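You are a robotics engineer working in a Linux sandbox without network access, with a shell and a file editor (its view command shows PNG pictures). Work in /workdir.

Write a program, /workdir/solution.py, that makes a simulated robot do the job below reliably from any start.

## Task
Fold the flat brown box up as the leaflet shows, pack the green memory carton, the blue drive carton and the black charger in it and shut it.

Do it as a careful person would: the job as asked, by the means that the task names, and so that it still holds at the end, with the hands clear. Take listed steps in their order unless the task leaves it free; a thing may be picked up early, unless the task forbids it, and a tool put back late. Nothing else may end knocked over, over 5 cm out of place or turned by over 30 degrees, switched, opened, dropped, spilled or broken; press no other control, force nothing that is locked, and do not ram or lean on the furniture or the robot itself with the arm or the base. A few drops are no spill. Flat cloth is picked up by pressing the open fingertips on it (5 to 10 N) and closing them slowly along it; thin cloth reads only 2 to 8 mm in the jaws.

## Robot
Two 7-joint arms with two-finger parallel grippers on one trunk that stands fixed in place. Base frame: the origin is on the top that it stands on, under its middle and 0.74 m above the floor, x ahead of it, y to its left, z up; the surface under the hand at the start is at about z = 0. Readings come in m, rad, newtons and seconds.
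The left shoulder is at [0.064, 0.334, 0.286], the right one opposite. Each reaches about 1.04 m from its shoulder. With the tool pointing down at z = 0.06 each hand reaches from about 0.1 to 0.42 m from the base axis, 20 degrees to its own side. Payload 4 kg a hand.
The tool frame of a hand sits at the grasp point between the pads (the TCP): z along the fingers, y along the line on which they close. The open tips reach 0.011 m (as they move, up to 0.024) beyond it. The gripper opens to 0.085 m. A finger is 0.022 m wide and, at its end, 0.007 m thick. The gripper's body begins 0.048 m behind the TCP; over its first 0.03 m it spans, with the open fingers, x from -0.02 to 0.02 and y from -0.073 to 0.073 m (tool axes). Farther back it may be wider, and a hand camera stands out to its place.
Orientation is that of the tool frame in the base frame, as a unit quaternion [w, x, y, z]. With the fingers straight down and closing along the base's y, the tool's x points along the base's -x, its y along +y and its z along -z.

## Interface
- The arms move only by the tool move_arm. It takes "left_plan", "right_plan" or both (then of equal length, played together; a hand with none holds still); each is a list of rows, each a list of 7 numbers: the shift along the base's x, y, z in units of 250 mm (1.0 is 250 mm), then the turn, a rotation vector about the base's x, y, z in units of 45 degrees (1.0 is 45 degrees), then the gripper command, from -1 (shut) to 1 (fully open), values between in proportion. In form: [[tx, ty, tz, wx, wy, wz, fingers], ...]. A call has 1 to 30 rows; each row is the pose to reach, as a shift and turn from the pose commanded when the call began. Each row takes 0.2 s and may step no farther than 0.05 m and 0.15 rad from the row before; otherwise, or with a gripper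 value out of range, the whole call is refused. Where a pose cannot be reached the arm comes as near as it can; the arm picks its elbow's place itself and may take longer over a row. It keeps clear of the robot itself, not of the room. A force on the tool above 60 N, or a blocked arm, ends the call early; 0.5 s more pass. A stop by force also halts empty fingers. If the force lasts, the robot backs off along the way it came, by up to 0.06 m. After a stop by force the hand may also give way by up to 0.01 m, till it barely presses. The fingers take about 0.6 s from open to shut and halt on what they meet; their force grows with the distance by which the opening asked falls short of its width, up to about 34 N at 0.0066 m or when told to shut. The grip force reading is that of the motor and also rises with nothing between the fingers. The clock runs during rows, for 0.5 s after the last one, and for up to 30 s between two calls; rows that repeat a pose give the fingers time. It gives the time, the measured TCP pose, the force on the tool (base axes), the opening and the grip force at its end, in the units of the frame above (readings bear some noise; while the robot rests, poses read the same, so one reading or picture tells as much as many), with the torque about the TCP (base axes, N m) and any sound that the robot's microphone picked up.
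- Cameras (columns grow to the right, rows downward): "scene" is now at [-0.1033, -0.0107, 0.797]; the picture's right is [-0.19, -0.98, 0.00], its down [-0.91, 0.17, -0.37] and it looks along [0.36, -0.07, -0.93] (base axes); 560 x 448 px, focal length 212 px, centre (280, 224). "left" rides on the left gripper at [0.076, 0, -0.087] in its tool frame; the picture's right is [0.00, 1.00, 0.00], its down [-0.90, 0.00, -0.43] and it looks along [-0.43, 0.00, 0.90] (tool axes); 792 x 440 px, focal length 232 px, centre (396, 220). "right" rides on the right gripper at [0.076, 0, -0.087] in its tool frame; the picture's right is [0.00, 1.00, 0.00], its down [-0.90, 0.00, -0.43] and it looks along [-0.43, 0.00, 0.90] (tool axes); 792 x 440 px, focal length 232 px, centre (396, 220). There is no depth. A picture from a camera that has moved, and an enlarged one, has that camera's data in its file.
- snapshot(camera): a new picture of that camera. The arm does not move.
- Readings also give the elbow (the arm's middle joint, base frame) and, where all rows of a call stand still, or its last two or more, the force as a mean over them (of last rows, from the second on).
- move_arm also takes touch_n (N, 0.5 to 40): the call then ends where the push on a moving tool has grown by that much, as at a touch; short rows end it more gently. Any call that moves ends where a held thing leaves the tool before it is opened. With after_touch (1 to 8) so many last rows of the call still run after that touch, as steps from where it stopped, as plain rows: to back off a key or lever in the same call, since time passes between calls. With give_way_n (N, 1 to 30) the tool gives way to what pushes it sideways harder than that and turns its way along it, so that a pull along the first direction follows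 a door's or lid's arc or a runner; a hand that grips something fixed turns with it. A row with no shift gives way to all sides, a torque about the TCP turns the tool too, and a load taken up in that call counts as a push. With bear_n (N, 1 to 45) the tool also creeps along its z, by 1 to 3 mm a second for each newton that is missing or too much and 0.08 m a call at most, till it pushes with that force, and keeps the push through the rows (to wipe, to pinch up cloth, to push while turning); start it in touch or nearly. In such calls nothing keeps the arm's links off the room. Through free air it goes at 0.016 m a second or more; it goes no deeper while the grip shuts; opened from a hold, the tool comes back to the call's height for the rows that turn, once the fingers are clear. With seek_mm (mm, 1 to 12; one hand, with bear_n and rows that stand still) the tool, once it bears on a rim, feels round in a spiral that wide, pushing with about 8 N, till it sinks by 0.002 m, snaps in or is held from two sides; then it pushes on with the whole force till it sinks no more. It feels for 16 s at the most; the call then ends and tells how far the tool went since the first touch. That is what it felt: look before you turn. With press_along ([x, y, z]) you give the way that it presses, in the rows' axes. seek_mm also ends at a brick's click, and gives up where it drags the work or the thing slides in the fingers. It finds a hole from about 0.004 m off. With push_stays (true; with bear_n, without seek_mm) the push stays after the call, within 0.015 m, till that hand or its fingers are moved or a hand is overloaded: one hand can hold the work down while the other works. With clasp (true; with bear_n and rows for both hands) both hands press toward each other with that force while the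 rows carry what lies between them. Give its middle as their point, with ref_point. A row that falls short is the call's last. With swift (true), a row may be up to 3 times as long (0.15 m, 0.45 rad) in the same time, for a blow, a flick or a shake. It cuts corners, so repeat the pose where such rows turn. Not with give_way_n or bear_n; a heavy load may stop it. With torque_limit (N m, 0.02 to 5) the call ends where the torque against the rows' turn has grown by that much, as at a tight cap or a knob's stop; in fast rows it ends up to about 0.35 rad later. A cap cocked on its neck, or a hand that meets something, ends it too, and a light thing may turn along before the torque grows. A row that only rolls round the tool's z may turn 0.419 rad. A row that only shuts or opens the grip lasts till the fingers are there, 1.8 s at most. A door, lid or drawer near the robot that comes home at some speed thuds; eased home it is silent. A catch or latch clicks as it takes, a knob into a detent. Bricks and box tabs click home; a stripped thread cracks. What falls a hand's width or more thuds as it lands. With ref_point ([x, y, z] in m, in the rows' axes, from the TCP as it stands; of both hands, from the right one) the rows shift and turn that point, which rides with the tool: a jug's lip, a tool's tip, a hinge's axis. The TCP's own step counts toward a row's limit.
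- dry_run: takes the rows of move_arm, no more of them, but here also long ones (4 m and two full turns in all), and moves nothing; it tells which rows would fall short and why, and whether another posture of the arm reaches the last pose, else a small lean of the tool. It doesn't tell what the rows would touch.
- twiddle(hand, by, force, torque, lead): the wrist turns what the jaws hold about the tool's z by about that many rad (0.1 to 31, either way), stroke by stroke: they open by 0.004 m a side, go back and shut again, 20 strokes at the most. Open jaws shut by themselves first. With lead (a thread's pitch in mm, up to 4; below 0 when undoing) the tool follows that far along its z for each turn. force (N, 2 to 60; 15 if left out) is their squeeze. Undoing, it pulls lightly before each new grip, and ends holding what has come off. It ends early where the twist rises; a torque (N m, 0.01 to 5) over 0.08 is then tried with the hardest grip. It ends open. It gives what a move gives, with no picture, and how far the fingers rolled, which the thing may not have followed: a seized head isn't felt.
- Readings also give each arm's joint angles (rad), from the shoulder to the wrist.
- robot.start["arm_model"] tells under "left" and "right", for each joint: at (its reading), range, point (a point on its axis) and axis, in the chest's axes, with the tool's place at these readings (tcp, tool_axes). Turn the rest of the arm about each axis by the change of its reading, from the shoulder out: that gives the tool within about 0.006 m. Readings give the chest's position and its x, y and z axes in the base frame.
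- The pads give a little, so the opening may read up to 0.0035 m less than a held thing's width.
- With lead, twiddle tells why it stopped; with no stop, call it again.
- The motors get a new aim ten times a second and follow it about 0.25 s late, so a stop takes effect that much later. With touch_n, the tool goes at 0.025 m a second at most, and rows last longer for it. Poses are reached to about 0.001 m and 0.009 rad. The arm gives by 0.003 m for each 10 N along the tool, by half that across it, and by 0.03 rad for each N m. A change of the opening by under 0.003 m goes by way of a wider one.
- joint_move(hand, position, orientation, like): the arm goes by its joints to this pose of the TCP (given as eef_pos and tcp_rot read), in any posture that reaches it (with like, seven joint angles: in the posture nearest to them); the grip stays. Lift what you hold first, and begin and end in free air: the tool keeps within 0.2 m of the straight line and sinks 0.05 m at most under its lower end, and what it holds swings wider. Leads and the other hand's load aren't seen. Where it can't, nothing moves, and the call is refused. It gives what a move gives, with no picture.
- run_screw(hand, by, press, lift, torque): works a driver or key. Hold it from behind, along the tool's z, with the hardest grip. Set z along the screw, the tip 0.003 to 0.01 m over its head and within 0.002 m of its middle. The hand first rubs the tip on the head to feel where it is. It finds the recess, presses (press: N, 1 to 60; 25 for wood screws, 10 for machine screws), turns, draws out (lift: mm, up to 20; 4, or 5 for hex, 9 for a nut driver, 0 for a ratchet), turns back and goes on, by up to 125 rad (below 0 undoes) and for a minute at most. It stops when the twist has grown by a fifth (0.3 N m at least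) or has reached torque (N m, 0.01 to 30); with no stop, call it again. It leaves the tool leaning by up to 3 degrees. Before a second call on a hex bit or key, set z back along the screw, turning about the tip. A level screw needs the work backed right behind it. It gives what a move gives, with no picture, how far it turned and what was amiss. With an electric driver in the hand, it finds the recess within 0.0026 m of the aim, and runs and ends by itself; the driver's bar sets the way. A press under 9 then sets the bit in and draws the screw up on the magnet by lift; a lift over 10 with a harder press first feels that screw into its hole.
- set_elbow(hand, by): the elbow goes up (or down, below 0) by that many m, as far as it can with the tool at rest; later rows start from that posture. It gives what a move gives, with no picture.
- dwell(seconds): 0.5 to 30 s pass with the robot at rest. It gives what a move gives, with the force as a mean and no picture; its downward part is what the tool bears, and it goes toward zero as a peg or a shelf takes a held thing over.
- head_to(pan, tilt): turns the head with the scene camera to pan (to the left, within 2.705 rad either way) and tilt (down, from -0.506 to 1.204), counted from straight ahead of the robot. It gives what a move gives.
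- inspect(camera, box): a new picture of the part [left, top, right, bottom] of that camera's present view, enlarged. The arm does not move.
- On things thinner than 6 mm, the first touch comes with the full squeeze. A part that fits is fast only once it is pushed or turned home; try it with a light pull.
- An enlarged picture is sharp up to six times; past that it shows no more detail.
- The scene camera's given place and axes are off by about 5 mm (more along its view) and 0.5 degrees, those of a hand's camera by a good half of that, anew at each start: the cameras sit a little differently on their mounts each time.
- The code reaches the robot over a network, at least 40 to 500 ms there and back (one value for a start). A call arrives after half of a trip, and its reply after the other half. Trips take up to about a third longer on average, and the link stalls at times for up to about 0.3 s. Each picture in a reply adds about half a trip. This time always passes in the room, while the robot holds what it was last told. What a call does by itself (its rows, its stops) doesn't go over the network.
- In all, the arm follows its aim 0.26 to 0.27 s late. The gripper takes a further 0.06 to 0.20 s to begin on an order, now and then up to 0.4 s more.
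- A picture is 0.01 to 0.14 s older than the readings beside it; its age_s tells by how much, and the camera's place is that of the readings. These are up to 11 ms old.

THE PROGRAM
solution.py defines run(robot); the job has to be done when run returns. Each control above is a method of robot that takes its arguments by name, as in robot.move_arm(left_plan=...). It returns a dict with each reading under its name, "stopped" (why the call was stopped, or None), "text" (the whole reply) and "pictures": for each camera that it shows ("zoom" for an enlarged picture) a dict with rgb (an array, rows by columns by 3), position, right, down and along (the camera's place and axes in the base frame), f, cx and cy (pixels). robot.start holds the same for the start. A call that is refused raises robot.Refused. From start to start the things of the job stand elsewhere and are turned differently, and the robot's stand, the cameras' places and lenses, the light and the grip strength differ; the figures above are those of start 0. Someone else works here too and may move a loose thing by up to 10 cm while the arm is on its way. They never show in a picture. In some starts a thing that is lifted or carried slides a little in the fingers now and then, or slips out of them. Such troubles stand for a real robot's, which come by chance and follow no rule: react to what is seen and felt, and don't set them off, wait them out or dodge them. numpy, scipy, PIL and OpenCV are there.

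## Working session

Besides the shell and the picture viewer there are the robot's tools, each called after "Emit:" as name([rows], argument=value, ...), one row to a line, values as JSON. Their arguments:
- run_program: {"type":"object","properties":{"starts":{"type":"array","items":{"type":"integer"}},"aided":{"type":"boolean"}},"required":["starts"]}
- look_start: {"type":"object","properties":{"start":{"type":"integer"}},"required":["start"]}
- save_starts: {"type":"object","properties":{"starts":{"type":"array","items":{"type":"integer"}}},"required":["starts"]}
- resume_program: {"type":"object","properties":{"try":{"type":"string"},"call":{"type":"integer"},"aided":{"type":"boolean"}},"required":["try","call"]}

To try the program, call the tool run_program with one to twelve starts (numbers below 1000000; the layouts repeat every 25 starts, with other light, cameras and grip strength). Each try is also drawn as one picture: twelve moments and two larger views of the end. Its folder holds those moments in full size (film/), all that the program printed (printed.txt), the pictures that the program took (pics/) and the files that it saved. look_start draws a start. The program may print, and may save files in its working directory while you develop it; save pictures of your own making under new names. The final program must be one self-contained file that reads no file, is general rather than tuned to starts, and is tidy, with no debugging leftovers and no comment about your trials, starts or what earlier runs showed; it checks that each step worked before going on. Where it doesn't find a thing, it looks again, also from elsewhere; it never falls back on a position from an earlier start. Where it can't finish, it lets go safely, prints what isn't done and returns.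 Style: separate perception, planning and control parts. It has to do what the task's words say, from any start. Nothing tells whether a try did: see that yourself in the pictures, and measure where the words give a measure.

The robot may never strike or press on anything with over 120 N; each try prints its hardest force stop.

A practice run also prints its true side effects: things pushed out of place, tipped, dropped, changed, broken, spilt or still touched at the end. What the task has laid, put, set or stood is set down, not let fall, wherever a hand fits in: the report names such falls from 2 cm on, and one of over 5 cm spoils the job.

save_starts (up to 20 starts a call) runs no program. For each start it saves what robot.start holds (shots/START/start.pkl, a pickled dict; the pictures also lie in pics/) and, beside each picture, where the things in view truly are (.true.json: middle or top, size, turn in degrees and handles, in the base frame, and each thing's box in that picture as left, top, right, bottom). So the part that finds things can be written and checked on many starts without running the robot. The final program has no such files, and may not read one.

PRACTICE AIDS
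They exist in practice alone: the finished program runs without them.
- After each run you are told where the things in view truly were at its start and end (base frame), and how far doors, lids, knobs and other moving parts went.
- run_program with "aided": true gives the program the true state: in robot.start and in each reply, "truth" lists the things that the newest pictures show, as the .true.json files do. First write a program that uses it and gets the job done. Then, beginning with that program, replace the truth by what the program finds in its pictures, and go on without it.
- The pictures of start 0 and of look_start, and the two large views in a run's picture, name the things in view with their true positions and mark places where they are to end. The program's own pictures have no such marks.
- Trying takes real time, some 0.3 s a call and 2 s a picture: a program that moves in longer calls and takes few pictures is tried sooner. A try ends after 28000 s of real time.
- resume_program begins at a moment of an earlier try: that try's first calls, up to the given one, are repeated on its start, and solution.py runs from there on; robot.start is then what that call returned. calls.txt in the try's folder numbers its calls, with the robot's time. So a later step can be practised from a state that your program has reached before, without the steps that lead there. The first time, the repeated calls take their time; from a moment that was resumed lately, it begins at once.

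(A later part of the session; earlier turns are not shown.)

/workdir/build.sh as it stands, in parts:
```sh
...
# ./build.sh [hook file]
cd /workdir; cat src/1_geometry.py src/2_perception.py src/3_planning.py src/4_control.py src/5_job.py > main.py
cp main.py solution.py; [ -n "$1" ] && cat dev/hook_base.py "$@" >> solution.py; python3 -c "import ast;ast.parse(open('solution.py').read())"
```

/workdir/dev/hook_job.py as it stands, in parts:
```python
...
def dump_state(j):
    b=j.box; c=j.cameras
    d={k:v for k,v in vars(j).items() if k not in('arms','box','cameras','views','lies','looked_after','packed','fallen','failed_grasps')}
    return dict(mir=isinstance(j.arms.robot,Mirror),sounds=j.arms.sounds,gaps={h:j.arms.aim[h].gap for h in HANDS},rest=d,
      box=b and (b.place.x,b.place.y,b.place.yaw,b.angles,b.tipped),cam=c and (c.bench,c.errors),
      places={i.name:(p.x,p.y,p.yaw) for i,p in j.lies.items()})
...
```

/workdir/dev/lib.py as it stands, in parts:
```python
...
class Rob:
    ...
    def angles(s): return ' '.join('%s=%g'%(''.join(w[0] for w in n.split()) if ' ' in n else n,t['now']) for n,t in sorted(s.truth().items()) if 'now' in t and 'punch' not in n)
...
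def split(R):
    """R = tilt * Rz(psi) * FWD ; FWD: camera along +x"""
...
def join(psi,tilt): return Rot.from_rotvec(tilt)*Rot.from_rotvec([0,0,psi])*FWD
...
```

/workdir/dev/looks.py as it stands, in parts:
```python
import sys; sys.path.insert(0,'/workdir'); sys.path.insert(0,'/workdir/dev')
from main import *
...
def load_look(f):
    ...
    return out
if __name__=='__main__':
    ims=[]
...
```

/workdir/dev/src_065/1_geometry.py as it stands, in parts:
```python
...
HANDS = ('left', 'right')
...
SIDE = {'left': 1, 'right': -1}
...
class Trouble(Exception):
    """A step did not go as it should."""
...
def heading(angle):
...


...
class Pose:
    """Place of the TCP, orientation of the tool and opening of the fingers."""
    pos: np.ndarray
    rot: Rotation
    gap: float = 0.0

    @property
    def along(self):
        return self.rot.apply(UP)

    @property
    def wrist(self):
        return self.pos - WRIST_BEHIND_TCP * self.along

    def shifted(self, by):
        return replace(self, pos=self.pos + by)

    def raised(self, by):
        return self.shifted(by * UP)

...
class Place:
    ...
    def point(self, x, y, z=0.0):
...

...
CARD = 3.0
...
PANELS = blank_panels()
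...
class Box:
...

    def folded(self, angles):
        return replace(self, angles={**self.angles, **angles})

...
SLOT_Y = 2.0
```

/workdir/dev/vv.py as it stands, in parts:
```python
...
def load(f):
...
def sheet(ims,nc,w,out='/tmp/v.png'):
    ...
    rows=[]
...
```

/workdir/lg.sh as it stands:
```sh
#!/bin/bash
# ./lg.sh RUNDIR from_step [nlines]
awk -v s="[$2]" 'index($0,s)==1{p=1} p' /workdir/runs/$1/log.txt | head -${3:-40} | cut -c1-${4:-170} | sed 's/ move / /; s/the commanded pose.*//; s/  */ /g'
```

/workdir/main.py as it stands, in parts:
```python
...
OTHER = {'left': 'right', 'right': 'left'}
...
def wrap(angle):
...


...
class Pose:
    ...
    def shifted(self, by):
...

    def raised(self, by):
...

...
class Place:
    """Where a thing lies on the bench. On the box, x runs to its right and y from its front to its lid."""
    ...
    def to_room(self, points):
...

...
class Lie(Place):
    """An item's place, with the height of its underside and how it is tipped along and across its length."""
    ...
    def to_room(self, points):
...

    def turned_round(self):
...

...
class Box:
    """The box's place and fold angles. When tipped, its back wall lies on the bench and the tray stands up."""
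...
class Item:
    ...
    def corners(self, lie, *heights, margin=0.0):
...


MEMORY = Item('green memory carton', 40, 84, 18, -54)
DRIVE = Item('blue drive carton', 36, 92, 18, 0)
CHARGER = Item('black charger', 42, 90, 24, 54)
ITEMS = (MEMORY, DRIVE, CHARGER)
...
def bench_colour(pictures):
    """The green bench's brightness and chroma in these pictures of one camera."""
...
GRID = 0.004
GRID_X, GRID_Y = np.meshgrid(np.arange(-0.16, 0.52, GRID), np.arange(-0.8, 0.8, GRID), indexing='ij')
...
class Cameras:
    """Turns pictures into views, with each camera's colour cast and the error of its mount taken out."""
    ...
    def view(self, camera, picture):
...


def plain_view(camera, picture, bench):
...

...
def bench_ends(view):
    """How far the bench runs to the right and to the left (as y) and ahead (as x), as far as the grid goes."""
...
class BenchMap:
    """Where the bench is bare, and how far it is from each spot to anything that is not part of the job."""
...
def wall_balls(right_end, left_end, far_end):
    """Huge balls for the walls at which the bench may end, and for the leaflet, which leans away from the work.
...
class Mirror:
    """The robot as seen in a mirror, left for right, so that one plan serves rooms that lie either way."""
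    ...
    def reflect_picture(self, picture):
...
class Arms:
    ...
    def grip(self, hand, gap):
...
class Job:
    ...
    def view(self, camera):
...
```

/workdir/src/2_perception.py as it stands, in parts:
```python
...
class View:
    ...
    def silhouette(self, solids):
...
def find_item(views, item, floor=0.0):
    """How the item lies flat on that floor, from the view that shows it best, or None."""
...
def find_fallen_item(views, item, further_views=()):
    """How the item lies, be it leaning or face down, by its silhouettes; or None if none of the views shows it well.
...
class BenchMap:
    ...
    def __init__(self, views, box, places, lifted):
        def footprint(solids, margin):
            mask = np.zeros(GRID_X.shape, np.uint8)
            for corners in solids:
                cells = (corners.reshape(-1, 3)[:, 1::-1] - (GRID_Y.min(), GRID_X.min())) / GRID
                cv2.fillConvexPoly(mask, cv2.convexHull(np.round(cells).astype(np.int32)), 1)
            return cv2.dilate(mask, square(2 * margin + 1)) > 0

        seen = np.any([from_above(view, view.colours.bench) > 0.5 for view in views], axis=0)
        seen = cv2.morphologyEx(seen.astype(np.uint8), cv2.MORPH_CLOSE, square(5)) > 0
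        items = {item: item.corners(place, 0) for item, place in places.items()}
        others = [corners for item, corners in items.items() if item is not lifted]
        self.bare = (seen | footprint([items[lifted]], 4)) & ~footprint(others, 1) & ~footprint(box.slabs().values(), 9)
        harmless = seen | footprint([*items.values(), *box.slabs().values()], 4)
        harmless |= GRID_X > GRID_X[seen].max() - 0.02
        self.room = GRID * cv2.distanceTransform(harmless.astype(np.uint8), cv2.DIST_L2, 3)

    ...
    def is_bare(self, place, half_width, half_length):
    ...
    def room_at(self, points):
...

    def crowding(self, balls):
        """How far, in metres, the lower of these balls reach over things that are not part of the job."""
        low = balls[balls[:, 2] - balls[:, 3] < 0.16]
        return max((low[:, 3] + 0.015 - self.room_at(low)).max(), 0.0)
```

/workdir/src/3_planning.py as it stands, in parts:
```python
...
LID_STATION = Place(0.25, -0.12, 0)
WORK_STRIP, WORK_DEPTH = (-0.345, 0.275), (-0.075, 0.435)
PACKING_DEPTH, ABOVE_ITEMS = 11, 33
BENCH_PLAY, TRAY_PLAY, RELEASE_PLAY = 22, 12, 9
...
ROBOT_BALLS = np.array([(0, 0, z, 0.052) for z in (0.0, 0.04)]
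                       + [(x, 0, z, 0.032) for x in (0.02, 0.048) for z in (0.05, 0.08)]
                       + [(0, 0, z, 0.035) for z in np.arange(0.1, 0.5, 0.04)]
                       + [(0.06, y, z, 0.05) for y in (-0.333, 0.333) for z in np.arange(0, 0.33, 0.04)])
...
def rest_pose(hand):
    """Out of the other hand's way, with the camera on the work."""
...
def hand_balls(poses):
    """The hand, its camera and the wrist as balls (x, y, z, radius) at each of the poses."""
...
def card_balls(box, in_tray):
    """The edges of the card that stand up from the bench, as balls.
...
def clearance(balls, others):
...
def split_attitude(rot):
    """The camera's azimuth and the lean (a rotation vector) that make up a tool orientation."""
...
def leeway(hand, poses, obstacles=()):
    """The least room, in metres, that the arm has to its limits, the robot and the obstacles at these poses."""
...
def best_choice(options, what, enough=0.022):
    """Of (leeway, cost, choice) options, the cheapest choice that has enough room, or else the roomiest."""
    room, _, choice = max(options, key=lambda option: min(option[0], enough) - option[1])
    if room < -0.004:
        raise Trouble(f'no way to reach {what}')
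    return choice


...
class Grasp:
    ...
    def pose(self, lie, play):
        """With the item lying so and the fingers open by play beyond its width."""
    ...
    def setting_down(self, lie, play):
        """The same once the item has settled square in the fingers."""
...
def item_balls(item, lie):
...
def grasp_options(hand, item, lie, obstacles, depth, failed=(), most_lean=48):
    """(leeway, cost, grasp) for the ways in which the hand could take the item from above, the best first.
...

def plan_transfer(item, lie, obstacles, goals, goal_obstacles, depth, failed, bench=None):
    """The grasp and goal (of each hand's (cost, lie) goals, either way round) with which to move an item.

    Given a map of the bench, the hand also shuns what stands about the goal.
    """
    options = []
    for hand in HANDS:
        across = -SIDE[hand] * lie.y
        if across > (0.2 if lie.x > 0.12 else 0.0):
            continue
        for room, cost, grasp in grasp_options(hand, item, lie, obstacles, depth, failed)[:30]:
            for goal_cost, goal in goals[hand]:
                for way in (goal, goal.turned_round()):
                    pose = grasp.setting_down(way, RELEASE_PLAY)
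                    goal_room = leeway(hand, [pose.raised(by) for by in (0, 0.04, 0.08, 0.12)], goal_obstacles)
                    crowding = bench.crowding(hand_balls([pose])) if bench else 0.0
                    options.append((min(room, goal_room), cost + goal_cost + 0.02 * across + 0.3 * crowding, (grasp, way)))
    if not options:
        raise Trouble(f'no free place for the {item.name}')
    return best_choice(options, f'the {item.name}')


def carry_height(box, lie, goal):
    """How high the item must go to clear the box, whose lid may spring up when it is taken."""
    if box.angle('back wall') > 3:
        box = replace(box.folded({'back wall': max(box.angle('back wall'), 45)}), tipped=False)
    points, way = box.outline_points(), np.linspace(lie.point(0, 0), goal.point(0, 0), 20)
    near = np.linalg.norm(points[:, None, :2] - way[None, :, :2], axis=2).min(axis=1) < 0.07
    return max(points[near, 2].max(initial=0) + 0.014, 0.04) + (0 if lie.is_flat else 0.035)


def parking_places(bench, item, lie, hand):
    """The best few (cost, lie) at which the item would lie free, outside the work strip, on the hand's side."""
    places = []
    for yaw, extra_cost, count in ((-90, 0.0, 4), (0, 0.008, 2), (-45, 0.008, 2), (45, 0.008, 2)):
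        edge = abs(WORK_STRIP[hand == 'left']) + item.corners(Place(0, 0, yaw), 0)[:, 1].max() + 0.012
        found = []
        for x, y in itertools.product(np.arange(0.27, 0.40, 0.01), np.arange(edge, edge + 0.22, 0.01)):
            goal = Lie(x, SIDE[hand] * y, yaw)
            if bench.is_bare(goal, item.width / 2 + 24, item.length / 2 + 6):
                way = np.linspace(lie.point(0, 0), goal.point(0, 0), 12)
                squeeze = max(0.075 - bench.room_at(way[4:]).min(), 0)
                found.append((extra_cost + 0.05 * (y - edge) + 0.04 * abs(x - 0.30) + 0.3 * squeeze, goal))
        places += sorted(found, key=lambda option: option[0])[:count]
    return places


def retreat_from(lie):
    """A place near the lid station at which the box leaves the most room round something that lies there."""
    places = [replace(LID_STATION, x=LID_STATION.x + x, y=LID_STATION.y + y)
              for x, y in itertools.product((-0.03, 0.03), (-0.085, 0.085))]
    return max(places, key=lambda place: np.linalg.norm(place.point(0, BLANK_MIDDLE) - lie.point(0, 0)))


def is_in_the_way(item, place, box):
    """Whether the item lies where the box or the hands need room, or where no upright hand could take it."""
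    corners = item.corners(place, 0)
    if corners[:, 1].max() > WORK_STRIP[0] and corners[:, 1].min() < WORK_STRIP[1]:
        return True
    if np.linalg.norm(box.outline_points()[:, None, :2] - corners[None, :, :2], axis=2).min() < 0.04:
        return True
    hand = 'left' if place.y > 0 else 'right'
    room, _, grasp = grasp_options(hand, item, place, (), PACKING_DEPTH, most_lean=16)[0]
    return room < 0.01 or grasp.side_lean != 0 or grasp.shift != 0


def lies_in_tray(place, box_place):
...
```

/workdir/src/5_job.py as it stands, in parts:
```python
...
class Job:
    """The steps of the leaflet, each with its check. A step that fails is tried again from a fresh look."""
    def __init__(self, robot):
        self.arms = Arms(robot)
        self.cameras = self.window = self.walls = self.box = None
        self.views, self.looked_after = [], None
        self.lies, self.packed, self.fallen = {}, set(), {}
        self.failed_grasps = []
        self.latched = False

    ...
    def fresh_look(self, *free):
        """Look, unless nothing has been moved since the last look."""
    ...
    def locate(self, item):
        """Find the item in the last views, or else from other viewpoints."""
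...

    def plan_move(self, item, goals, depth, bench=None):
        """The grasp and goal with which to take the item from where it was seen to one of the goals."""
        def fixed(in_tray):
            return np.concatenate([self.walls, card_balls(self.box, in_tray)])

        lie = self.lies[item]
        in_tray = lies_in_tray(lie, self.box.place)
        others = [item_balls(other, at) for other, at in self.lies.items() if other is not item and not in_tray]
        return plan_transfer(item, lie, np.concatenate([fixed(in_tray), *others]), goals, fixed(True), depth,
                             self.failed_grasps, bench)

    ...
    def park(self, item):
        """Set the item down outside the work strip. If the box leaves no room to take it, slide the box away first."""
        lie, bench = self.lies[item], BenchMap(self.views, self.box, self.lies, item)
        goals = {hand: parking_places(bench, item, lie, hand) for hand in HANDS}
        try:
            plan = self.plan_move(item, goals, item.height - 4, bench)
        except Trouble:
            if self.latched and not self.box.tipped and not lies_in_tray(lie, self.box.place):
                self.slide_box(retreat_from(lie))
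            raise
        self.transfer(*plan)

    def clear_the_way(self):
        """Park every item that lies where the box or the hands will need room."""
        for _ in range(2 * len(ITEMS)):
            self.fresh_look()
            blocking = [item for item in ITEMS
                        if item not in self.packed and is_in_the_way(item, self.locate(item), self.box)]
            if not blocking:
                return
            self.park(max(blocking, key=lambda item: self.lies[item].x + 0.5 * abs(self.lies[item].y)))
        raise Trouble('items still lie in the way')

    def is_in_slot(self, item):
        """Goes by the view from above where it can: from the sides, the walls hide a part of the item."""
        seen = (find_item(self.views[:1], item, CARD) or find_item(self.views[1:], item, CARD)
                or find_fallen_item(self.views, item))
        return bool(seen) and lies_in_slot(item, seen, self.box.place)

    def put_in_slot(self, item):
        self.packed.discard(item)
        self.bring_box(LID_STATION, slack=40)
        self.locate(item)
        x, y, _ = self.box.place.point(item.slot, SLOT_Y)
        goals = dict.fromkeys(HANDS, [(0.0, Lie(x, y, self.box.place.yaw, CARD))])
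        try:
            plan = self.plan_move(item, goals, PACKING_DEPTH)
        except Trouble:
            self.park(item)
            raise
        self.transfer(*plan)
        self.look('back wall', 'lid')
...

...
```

```bash
cd /workdir; cat > dev/layouts.py <<'E'
import sys; sys.path.insert(0,'/workdir/dev')
from looks import *
import main
RUNS={}
for r in sorted(glob.glob('/workdir/runs/06[0-6]*')):
    if os.path.exists(r+'/state/03.pkl') or os.path.exists(r+'/state/02.pkl'): RUNS[int(r.split('start')[1])%25]=r
def layout(s):
    r=RUNS[s]; st=pickle.load(open(r+'/state/02.pkl','rb')); mir=st['mir']
    C=Cameras.__new__(Cameras); C.bench,C.errors=st['cam']; V=[]; P=[]
    fs=[f for f in sorted(glob.glob(r+'/v/*.pkl')) if int(f[-8:-4])<=st['n']]
    first=vv.load(fs[0]); v0=plain_view('scene',first,bench_colour([first])); re_,le,far=bench_ends(v0)
    if mir: re_,le=-le,-re_
    for f in fs[1:]:
        p=vv.load(f); cam=p['camera']
        if mir: p=Mirror.reflect_picture(Mirror,p); cam=OTHER.get(cam,cam)
        V.append(C.view(cam,p)); P.append(p)
    T={}
    for f in sorted(glob.glob(r+'/v/*.pkl'))[:8][::-1]: T.update(pickle.load(open(f,'rb'))['truth'])
    pl=lambda t,a=0:(t['centre'][0],-t['centre'][1] if mir else t['centre'][1],(180-t['yaw'] if mir else t['yaw'])+a)
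    lies={it:Lie(*pl(T[it.name],90*(T[it.name]['size'][0]>T[it.name]['size'][1]))) for it in ITEMS if it.name in T}
    return V,P,Box(Place(*st['box'][:3])),lies,wall_balls(re_,le,far),T,mir
if __name__=='__main__':
    ims=[]
    for s in range(25):
        V,P,b,lies,w,T,mir=layout(s); it=next(iter(lies))
        bm=BenchMap(V,b,lies,it)
        im=np.dstack([np.clip(bm.room/0.075,0,1)*120+bm.bare*100]*3).astype('u1'); im[bm.room==0]=(200,0,0)
        for i,l in lies.items():
            c=(i.corners(l,0)[:,1::-1]-(GRID_Y.min(),GRID_X.min()))/GRID; cv2.fillConvexPoly(im,cv2.convexHull(np.round(c).astype('i4')),{MEMORY:(0,200,0),DRIVE:(0,0,255),CHARGER:(0,0,0)}[i])
        for y in (-0.38,-0.45,-0.52): cv2.rectangle(im,(int((y-.02+.8)/GRID),int((.255+.16)/GRID)),(int((y+.02+.8)/GRID),int((.345+.16)/GRID)),(255,255,0),1)
        im=np.ascontiguousarray(im[::-1,::-1]); cv2.putText(im,str(s),(3,14),0,.5,(255,255,0),1); ims.append(im)
    vv.sheet(ims,5,380)
E
OMP_NUM_THREADS=1 timeout 500 python3 dev/layouts.py
```

```text
(no output)
```

View /tmp/v.png

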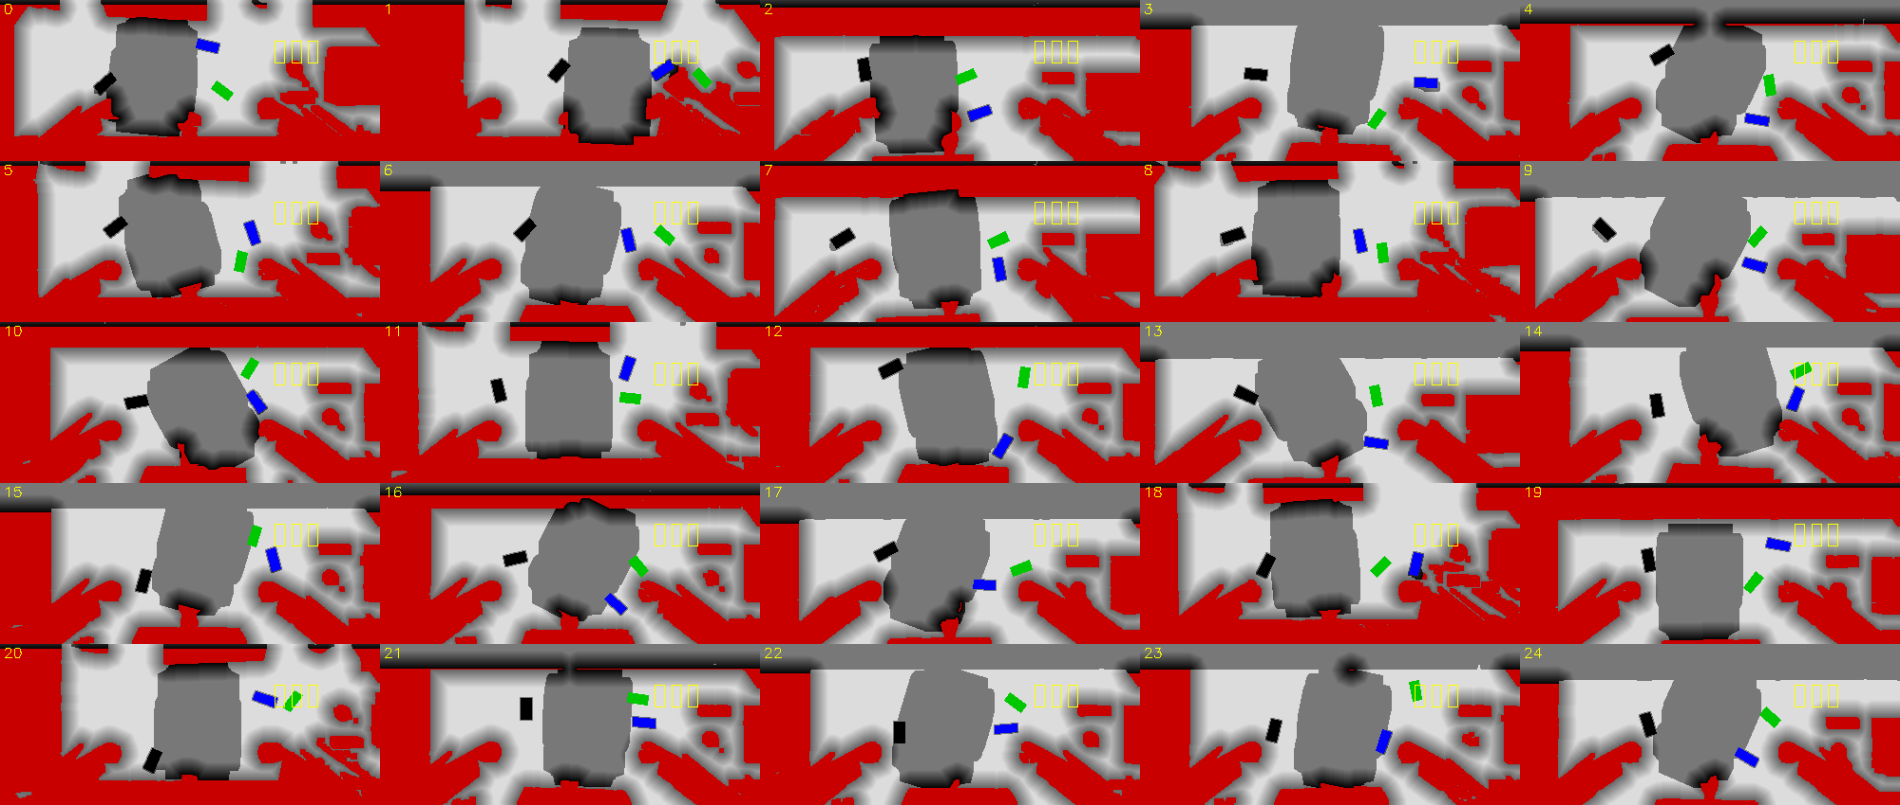

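```bash
cd /workdir; python3 - <<'E'
p='src/3_planning.py'; s=open(p).read()
old=s[s.index('def parking_places'):s.index('def retreat_from')]
new='''def parking_places(bench, item, lie, hand):
    """The best few (cost, lie) at which the item would lie free, outside the work strip, on the hand's side."""
    edge = abs(WORK_STRIP[hand == 'left']) + item.width / 2000 + 0.012
    found = []
    for x, y in itertools.product(np.arange(0.27, 0.40, 0.01), np.arange(edge, edge + 0.22, 0.01)):
        goal = Lie(x, SIDE[hand] * y, -90)
        if bench.is_bare(goal, item.width / 2 + 24, item.length / 2 + 6):
            way = np.linspace(lie.point(0, 0), goal.point(0, 0), 12)
            squeeze = max(0.075 - bench.room_at(way[4:]).min(), 0)
            found.append((0.05 * (y - edge) + 0.04 * abs(x - 0.30) + 0.3 * squeeze, goal))
    return sorted(found, key=lambda option: option[0])[:4]


def staging_places(box, lies):
    """The best few (cost, lie) on the base of the flat blank, from which an item can be taken with a fresh grip."""
    if not box.is_flat or any(lies_in_tray(lie, box.place) for lie in lies):
        return []
    spots = [box.place.point(x, y)[:2] for x, y in itertools.product((-45, 0, 45), repeat=2)]
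    found = [(0.022 + 0.04 * np.linalg.norm(spot - (0.25, -0.05)), Lie(*spot, -90, CARD)) for spot in spots]
    return sorted(found, key=lambda option: option[0])[:3]


def waiting_places(bench, box, lies, item):
    """For each hand, the (cost, lie) places to which it could take the item out of the way.

    The right side is preferred: from there the way into the box is short and low, and not over the lid.
    """
    right, left = (parking_places(bench, item, lies[item], hand) for hand in ('right', 'left'))
    if not right:
        return {'right': [], 'left': left}
    staging = staging_places(box, lies.values())
    return {'right': right + staging, 'left': [(cost + 0.05, goal) for cost, goal in left] + staging}


'''
s=s.replace(old,new)
s=s.replace('''    room, _, choice = max(options, key=lambda option: min(option[0], enough) - option[1])
    if room < -0.004:
        raise Trouble(f'no way to reach {what}')
    return choice
''','''    options = [option for option in options if option[0] > -0.004]
    if not options:
        raise Trouble(f'no way to reach {what}')
    return max(options, key=lambda option: min(option[0], enough) - option[1])[2]
''')
s=s.replace('''    if not options:
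        raise Trouble(f'no free place for the {item.name}')
    return best_choice(options, f'the {item.name}')''','''    return best_choice(options, f'the {item.name} and a place for it')''')
open(p,'w').write(s)
p='src/1_geometry.py'; s=open(p).read()
s=s.replace('''    def folded(self, angles):
''','''    @property
    def is_flat(self):
        return all(angle < 10 for angle in self.angles.values())

    def folded(self, angles):
''')
open(p,'w').write(s)
p='src/2_perception.py'; s=open(p).read()
s=s.replace("harmless |= GRID_X > GRID_X[seen].max() - 0.02","harmless |= GRID_X > GRID_X[seen.sum(axis=1) > 40].max() - 0.02")
open(p,'w').write(s)
p='src/5_job.py'; s=open(p).read()
s=s.replace('''        goals = {hand: parking_places(bench, item, lie, hand) for hand in HANDS}
        try:
            plan = self.plan_move(item, goals, item.height - 4, bench)
''','''        self.parked.add(item)
        try:
            plan = self.plan_move(item, waiting_places(bench, self.box, self.lies, item), item.height - 4, bench)
''')
old=s[s.index('    def clear_the_way'):s.index('    def is_in_slot')]
new='''    def must_move(self, item):
        lie = self.locate(item)
        return is_in_the_way(item, lie, self.box) or lie.y > 0 and self.box.is_flat and item not in self.parked

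    def clear_the_way(self):
        """Park every item that lies where the box or the hands will need room, or on the wrong side of the blank."""
        def urgency(item):
            lie = self.lies[item]
            return lies_in_tray(lie, self.box.place), lie.y < 0, lie.x + 0.5 * abs(lie.y)

        for _ in range(2 * len(ITEMS) + 1):
            self.fresh_look()
            blocking = [item for item in ITEMS if item not in self.packed and self.must_move(item)]
            if not blocking:
                return
            self.park(max(blocking, key=urgency))
        raise Trouble('items still lie in the way')

'''
s=s.replace(old,new)
s=s.replace("self.lies, self.packed, self.fallen = {}, set(), {}","self.lies, self.fallen, self.parked, self.packed = {}, {}, set(), set()")
open(p,'w').write(s)
E
sed -i "s/'looked_after','packed'/'looked_after','parked','packed'/" dev/hook_job.py; ./build.sh
cat > dev/mc.py <<'E'
import sys; sys.path.insert(0,'/workdir/dev')
from layouts import *
from multiprocessing import Pool
def trial(a):
    s,k=a; V,P,b,lies,walls,T,mir=layout(s); rng=np.random.default_rng(1000*s+k); first=dict(lies); moved=''
    for v in V:
        m=v.silhouette([i.corners(l,0,i.height,margin=4) for i,l in lies.items()])>0
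        v.colours.bench[m&~v.colours.card]=True
    if k:
        for _ in range(200):
            it=list(lies)[rng.integers(len(lies))]; l=lies[it]; d=rng.uniform(0.03,0.1)*heading(rng.uniform(0,360))
            n=Lie(l.x+d[0],l.y+d[1],l.yaw+rng.uniform(-25,25))
            bm=BenchMap(V,b,first,it)
            if bm.is_bare(n,it.width/2+3,it.length/2+3) and clearance(item_balls(it,n),ROBOT_BALLS)>0.005: lies[it]=n; moved='%s %.3f %.3f %.0f'%(it.name[:3],n.x,n.y,n.yaw); break
    j=Job.__new__(Job); j.views=V; j.box=b; j.walls=walls; j.lies=lies; j.failed_grasps=[]; o=[]; j.parked=set(); j.packed=set(ITEMS)-set(lies); j.latched=False
    j.fresh_look=lambda:None; j.locate=lambda i:lies[i]
    def transfer(g,goal):
        lies[g.item]=goal; o.append('%s:%s%d>%.0f,%.0f'%(g.item.name[:3],g.hand[0],g.lean,100*goal.x,100*goal.y))
    j.transfer=transfer
    try:
        j.clear_the_way()
        j.box=Box(LID_STATION,{**{n:90 for n in PANELS if n!='base'},'back wall':40,'lid':0,'lid flap':57})
        for it in list(lies):
            x,y,_=LID_STATION.point(it.slot,SLOT_Y)
            g,goal=j.plan_move(it,dict.fromkeys(HANDS,[(0.0,Lie(x,y,0,CARD))]),PACKING_DEPTH); lies[it]=goal; o.append('%s%d'%(g.hand[0],g.lean))
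    except Trouble as t: o.append('FAIL %s'%t)
    return s,k,moved,o
if __name__=='__main__':
    a,n=int(sys.argv[1]),int(sys.argv[2]); t0=time.time()
    with Pool(int(sys.argv[3])) as p:
        for s,k,m,o in p.imap(trial,[(s,k) for k in range(a,n) for s in range(25)]):
            if k==0 or 'FAIL' in o[-1]: print(s,k,m,' '.join(o),flush=True)
    print('end',time.time()-t0)
E
OMP_NUM_THREADS=1 timeout 570 python3 dev/mc.py 0 1 2
```

```text
0 0  blu:r0>32,-38 gre:r-8>39,-45 bla:l40>19,11 bla:r0>34,-53 r-12 r0 r0
1 0  blu:r16>31,-38 bla:r0>30,-46 r4 r0 r0
2 0  gre:r4>30,-38 blu:r-8>31,-45 bla:l20>23,11 bla:r0>31,-52 r4 r0 r0
3 0  blu:r-32>30,-38 gre:r-20>36,-45 bla:l40>26,-7 bla:r0>34,-53 r4 r-4 r0
4 0  gre:r-28>30,-38 blu:r24>35,-45 bla:r0>33,-52 r-4 r0 r0
5 0  blu:r-20>30,-38 gre:r40>22,4 gre:r0>30,-45 bla:l-20>22,4 bla:r0>34,-53 r0 r-4 r0
6 0  gre:r-32>30,-38 blu:r24>30,-45 bla:r0>33,-52 r-4 r4 r0
7 0  gre:r-28>30,-38 blu:r40>31,-45 bla:l-32>26,2 bla:r0>30,-52 r-4 r0 r0
8 0  blu:r-8>32,-38 gre:r32>19,9 gre:r0>34,-45 bla:l36>19,9 bla:r0>35,-53 r0 r0 r0
9 0  gre:r-32>30,-38 blu:r24>31,-45 bla:l12>24,-2 bla:r0>30,-52 r-4 r0 r0
10 0  gre:r4>30,-38 blu:r-28>30,-45 bla:l24>25,-5 bla:r0>33,-52 r4 r-4 r0
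11 0  blu:r-4>30,-38 gre:r-28>29,-45 bla:l20>17,-4 bla:r16>39,-45 r0 r-4 r12
12 0  gre:r8>30,-38 blu:r-24>35,-45 bla:l0>27,-2 bla:r0>33,-52 r4 r0 r0
13 0  gre:r16>30,-38 blu:r-24>31,-45 bla:l-28>20,4 bla:r0>31,-52 r4 r0 r0
14 0  gre:r4>30,-38 blu:r24>30,-45 bla:l28>26,-4 bla:r0>33,-52 r4 r4 r0
15 0  gre:r-8>30,-38 blu:r-24>30,-45 bla:l32>23,-5 bla:r0>33,-52 r-4 r-4 r0
16 0  gre:r32>30,-38 blu:r32>35,-45 bla:l-20>27,-4 bla:r0>33,-52 r4 r0 r0
17 0  gre:r40>30,-38 blu:r12>30,-45 bla:l20>23,-2 bla:r0>30,-52 r4 r0 r0
18 0  blu:r-24>31,-38 gre:r-44>20,2 gre:r0>30,-45 bla:l28>20,2 bla:r0>34,-53 r0 r-4 r0
19 0  blu:r-20>30,-38 gre:r36>30,-45 bla:l24>19,-0 bla:r0>30,-53 r0 r-4 r0
20 0  blu:r0>35,-38 bla:l32>19,-3 bla:r0>30,-53 r-4 r0 r0
21 0  gre:r-16>30,-38 blu:r-40>30,-45 bla:r0>33,-52 r-4 r-4 r0
22 0  gre:r-12>30,-38 blu:r-32>30,-45 bla:l-28>24,-4 bla:r0>33,-52 r-4 r-4 r0
23 0  gre:r-4>30,-38 blu:r40>30,-45 bla:l-28>25,-7 bla:r0>33,-52 r-4 r4 r0
24 0  gre:r20>30,-38 blu:r20>31,-45 bla:l28>25,-6 bla:r0>30,-52 r4 r0 r0
end 152.41869521141052
```

```bash
cd /workdir; python3 - <<'E'
p='src/3_planning.py'; s=open(p).read()
old=s[s.index('def plan_transfer'):s.index('def carry_height')]
new='''def crowding(bench, pose, toward):
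    """How far the hand reaches over strange things beside the work strip, at the pose and on its way from there."""
    way = (toward.pos - pose.pos) * (1, 1, 0)
    balls = hand_balls([pose.shifted(share * way) for share in (0, 0.1, 0.2, 0.3)])
    _, y, z, radius = balls.T
    balls = balls[(z - radius < 0.16) & ((y < WORK_STRIP[0]) | (y > WORK_STRIP[1]))]
    return (balls[:, 3] + 0.015 - bench.room_at(balls)).max(initial=0.0)


def plan_transfer(bench, item, lie, obstacles, goals, goal_obstacles, depth, failed):
    """The grasp and goal (of each hand's (cost, lie) goals, either way round) with which to move an item."""
    options = []
    for hand in HANDS:
        across = -SIDE[hand] * lie.y
        if across > (0.13 if lie.x > 0.12 else 0.0):
            continue
        idle = hand_balls([rest_pose(OTHER[hand])])
        ways = [(cost, way) for cost, goal in goals[hand] for way in (goal, goal.turned_round())]
        for room, cost, grasp in grasp_options(hand, item, lie, np.concatenate([obstacles, idle]), depth, failed)[:30]:
            first = grasp.pose(lie, BENCH_PLAY)
            for goal_cost, goal in ways:
                last = grasp.setting_down(goal, RELEASE_PLAY)
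                goal_room = leeway(hand, [last.raised(by) for by in (0, 0.04, 0.08, 0.12)],
                                   np.concatenate([goal_obstacles, idle]))
                crowd = crowding(bench, first, last) + crowding(bench, last, first)
                options.append((min(room, goal_room), cost + goal_cost + 0.02 * across + 0.3 * crowd, (grasp, goal)))
    return best_choice(options, f'the {item.name} and a place for it')


'''
s=s.replace(old,new)
open(p,'w').write(s)
p='src/2_perception.py'; s=open(p).read()
s=s[:s.index('\n    def crowding(self, balls):')]
open(p,'w').write(s)
p='src/5_job.py'; s=open(p).read()
old=s[s.index('    def plan_move'):s.index('    def transfer')]
new='''    def plan_move(self, item, slot=None):
        """The grasp and goal with which to take the item from where it was seen to the slot, or else out of the way."""
        def fixed(in_tray):
            return np.concatenate([self.walls, card_balls(self.box, in_tray)])

        lie, bench = self.lies[item], BenchMap(self.views, self.box, self.lies, item)
        in_tray = lies_in_tray(lie, self.box.place)
        others = [item_balls(other, at) for other, at in self.lies.items() if other is not item and not in_tray]
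        goals = dict.fromkeys(HANDS, [(0.0, slot)]) if slot else waiting_places(bench, self.box, self.lies, item)
        return plan_transfer(bench, item, lie, np.concatenate([fixed(in_tray), *others]), goals, fixed(True),
                             PACKING_DEPTH if slot else item.height - 4, self.failed_grasps)

'''
s=s.replace(old,new)
s=s.replace('''        lie, bench = self.lies[item], BenchMap(self.views, self.box, self.lies, item)
        self.parked.add(item)
        try:
            plan = self.plan_move(item, waiting_places(bench, self.box, self.lies, item), item.height - 4, bench)
''','''        lie = self.lies[item]
        self.parked.add(item)
        try:
            plan = self.plan_move(item)
''')
s=s.replace('''        goals = dict.fromkeys(HANDS, [(0.0, Lie(x, y, self.box.place.yaw, CARD))])
        try:
            plan = self.plan_move(item, goals, PACKING_DEPTH)
''','''        try:
            plan = self.plan_move(item, Lie(x, y, self.box.place.yaw, CARD))
''')
open(p,'w').write(s)
p='dev/mc.py'; s=open(p).read()
s=s.replace("j.plan_move(it,dict.fromkeys(HANDS,[(0.0,Lie(x,y,0,CARD))]),PACKING_DEPTH)","j.plan_move(it,Lie(x,y,0,CARD))")
s=s.replace("o.append('%s%d'%(g.hand[0],g.lean))","o.append('%s%d/%.0f'%(g.hand[0],g.lean,split_attitude(g.pose(was,0).rot)[0]))").replace("            x,y,_=LID","            was=lies[it]; x,y,_=LID")
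open(p,'w').write(s)
E
./build.sh; (OMP_NUM_THREADS=1 timeout 900 python3 dev/mc.py 0 1 1 > /tmp/mc0.txt 2>&1 &)
for r in 066_start100 066_start133 066_start143 066_start107; do ls runs/$r/v | tail -9 | tr '\n' ' '; echo; done
python3 dev/vv.py 4 470 $(for r in 066_start100 066_start133 066_start143 066_start107; do ls runs/$r/v/*.pkl | tail -4; done)
```

```text
0428.pkl 0429.look 0429.pkl 0431.pkl 0435.pkl 0436.pkl 0437.look 0437.pkl 0439.pkl 
0445.pkl 0446.look 0446.pkl 0448.pkl 0452.pkl 0453.pkl 0454.look 0454.pkl 0456.pkl 
0483.pkl 0484.look 0484.pkl 0486.pkl 0490.pkl 0491.pkl 0492.look 0492.pkl 0494.pkl 
0572.pkl 0573.look 0573.pkl 0575.pkl 0579.pkl 0580.pkl 0581.look 0581.pkl 0583.pkl 
```

View /tmp/v.png

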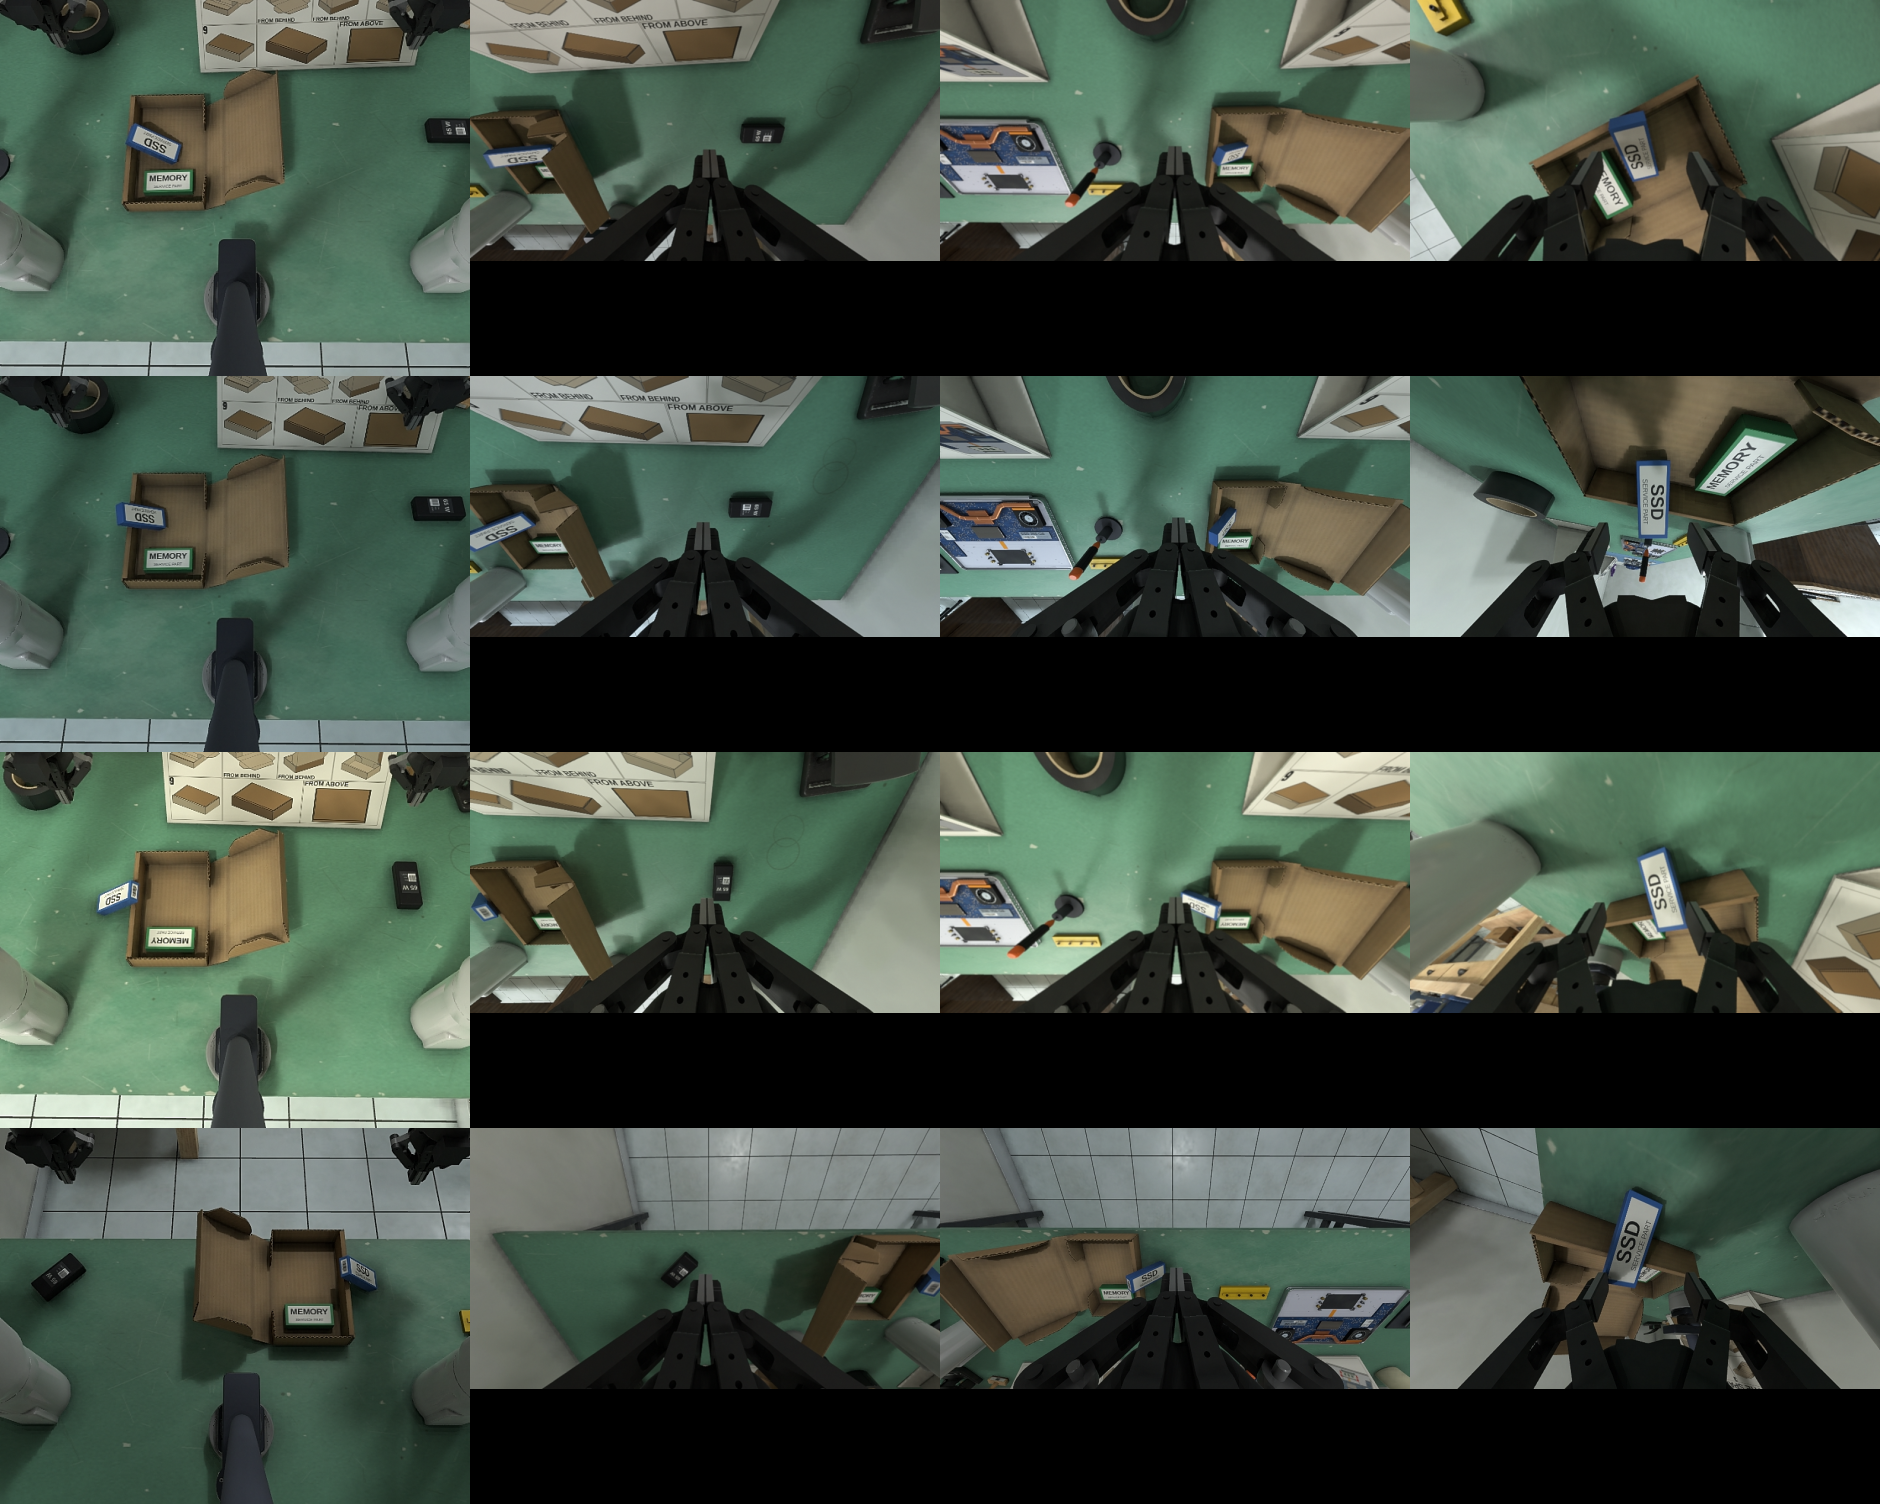

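```bash
cd /workdir; cat > dev/fallen.py <<'E'
import sys; sys.path.insert(0,'/workdir/dev')
from looks import *
def close_view(f,st):
    C=Cameras.__new__(Cameras); C.bench,C.errors=st['cam']; p=vv.load(f); cam=p['camera']
    if st['mir']: p=Mirror.reflect_picture(Mirror,p); cam=OTHER.get(cam,cam)
    return C.view(cam,p),p
def fmt(it,l):
    if not l: return 'None'
    c=l.to_room([(0,0,it.height/2)])[0]*1000
    return '(%.0f,%.0f,%.0f) yaw %.0f p %.0f r %.0f'%(*c,wrap(l.yaw),l.pitch,l.roll)
def truth(T,it,mir):
    t=T[it.name]; return '(%.0f,%.0f,%.0f) yaw %.0f tilt %s'%(1000*t['centre'][0],1000*t['centre'][1]*(-1 if mir else 1),1000*t['centre'][2],wrap(180-t['yaw'] if mir else t['yaw']),t.get('tilt'))
if __name__=='__main__':
  for r,it in (('066_start100',DRIVE),('066_start133',DRIVE),('066_start143',DRIVE),('066_start107',DRIVE)):
    fs=sorted(glob.glob('runs/%s/v/*.look'%r))[-2:]
    for f in fs:
        V,P,b,free,tb,T,st=load_look(f); n=int(f[-9:-5])
        g=[x for x in sorted(glob.glob('runs/%s/v/*.pkl'%r)) if int(x[-8:-4])>n][0]; cv_,p=close_view(g,st)
        print(r,n,'truth',truth(T,it,st['mir']))
        print('   flat0',fmt(it,find_item(V[:1],it,CARD)),'| flat',fmt(it,find_item(V,it)),'| fallen',fmt(it,find_fallen_item(V,it)))
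        print('   close flat',fmt(it,find_item([cv_],it,0)),'| close fallen',fmt(it,find_fallen_item([cv_],it,V)))
E
OMP_NUM_THREADS=1 python3 dev/fallen.py; ./lg.sh 066_start133 17 60 100 | grep take | head
```

```text
066_start100 429 truth (258,-145,36) yaw -168 tilt 33
   flat0 (268,-145,12) yaw 26 p 0 r 0 | flat (269,-144,9) yaw 26 p 0 r 0 | fallen (259,-144,36) yaw 9 p -28 r 6
   close flat None | close fallen None
066_start100 437 truth (258,-145,36) yaw -168 tilt 33
   flat0 (268,-145,12) yaw 26 p 0 r 0 | flat (269,-145,9) yaw 26 p 0 r 0 | fallen (258,-145,35) yaw 9 p -29 r 2
   close flat None | close fallen None
066_start133 446 truth (266,-165,45) yaw 171 tilt 48
   flat0 (281,-162,12) yaw 10 p 0 r 0 | flat (283,-163,9) yaw 10 p 0 r 0 | fallen (267,-162,45) yaw -20 p -43 r -12
   close flat None | close fallen (266,-162,46) yaw -18 p -42 r -16
066_start133 454 truth (266,-165,45) yaw 171 tilt 48
   flat0 (281,-162,12) yaw 10 p 0 r 0 | flat (283,-163,9) yaw 10 p 0 r 0 | fallen (266,-163,45) yaw -20 p -43 r -16
   close flat None | close fallen None
066_start143 484 truth (261,-216,36) yaw 179 tilt 39
   flat0 None | flat (243,-213,9) yaw 26 p 0 r 0 | fallen (261,-211,39) yaw -2 p 36 r 0
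   close flat None | close fallen None
066_start143 492 truth (261,-216,36) yaw 179 tilt 39
   flat0 None | flat (242,-211,9) yaw 26 p 0 r 0 | fallen (260,-208,43) yaw 176 p -33 r 0
   close flat None | close fallen None
066_start107 573 truth (266,-208,40) yaw -180 tilt 46
   flat0 None | flat (247,-204,9) yaw 32 p 0 r 0 | fallen (267,-204,41) yaw 0 p 44 r 2
   close flat None | close fallen None
066_start107 581 truth (266,-208,40) yaw -180 tilt 46
   flat0 None | flat (247,-205,9) yaw 28 p 0 r 0 | fallen (267,-202,43) yaw -0 p 43 r 0
   close flat None | close fallen None
408 take:1668 l[319,380,89] F[-1,0,0] g72.3 | [0.252, 0.119] -180.0 
410 take:1672 l[323,376,55] F[0,0,0] g58.5 | [0.252, 0.119] -180.0 
411 take:1673 l[322,376,30] F[0,0,0] g58.5 | [0.252, 0.119] -180.0 
412 take:1675 l[322,376,31] F[0,0,0] g35.3 | [0.252, 0.119] -180.0 
423 take:1668 l[278,138,92] F[0,0,0] g71.6 | [0.252, 0.119] -180.0 
431 take:1668 l[277,144,96] F[1,-1,0] g72.0 | [0.252, 0.119] -180.0 
439 take:1668 l[280,151,94] F[0,0,0] g72.5 | [0.252, 0.119] -180.0 
447 take:1668 l[276,143,96] F[0,0,0] g72.2 | [0.252, 0.119] -180.0 
455 take:1668 l[268,132,102] F[0,0,0] g71.6 | [0.252, 0.119] -180.0 
```

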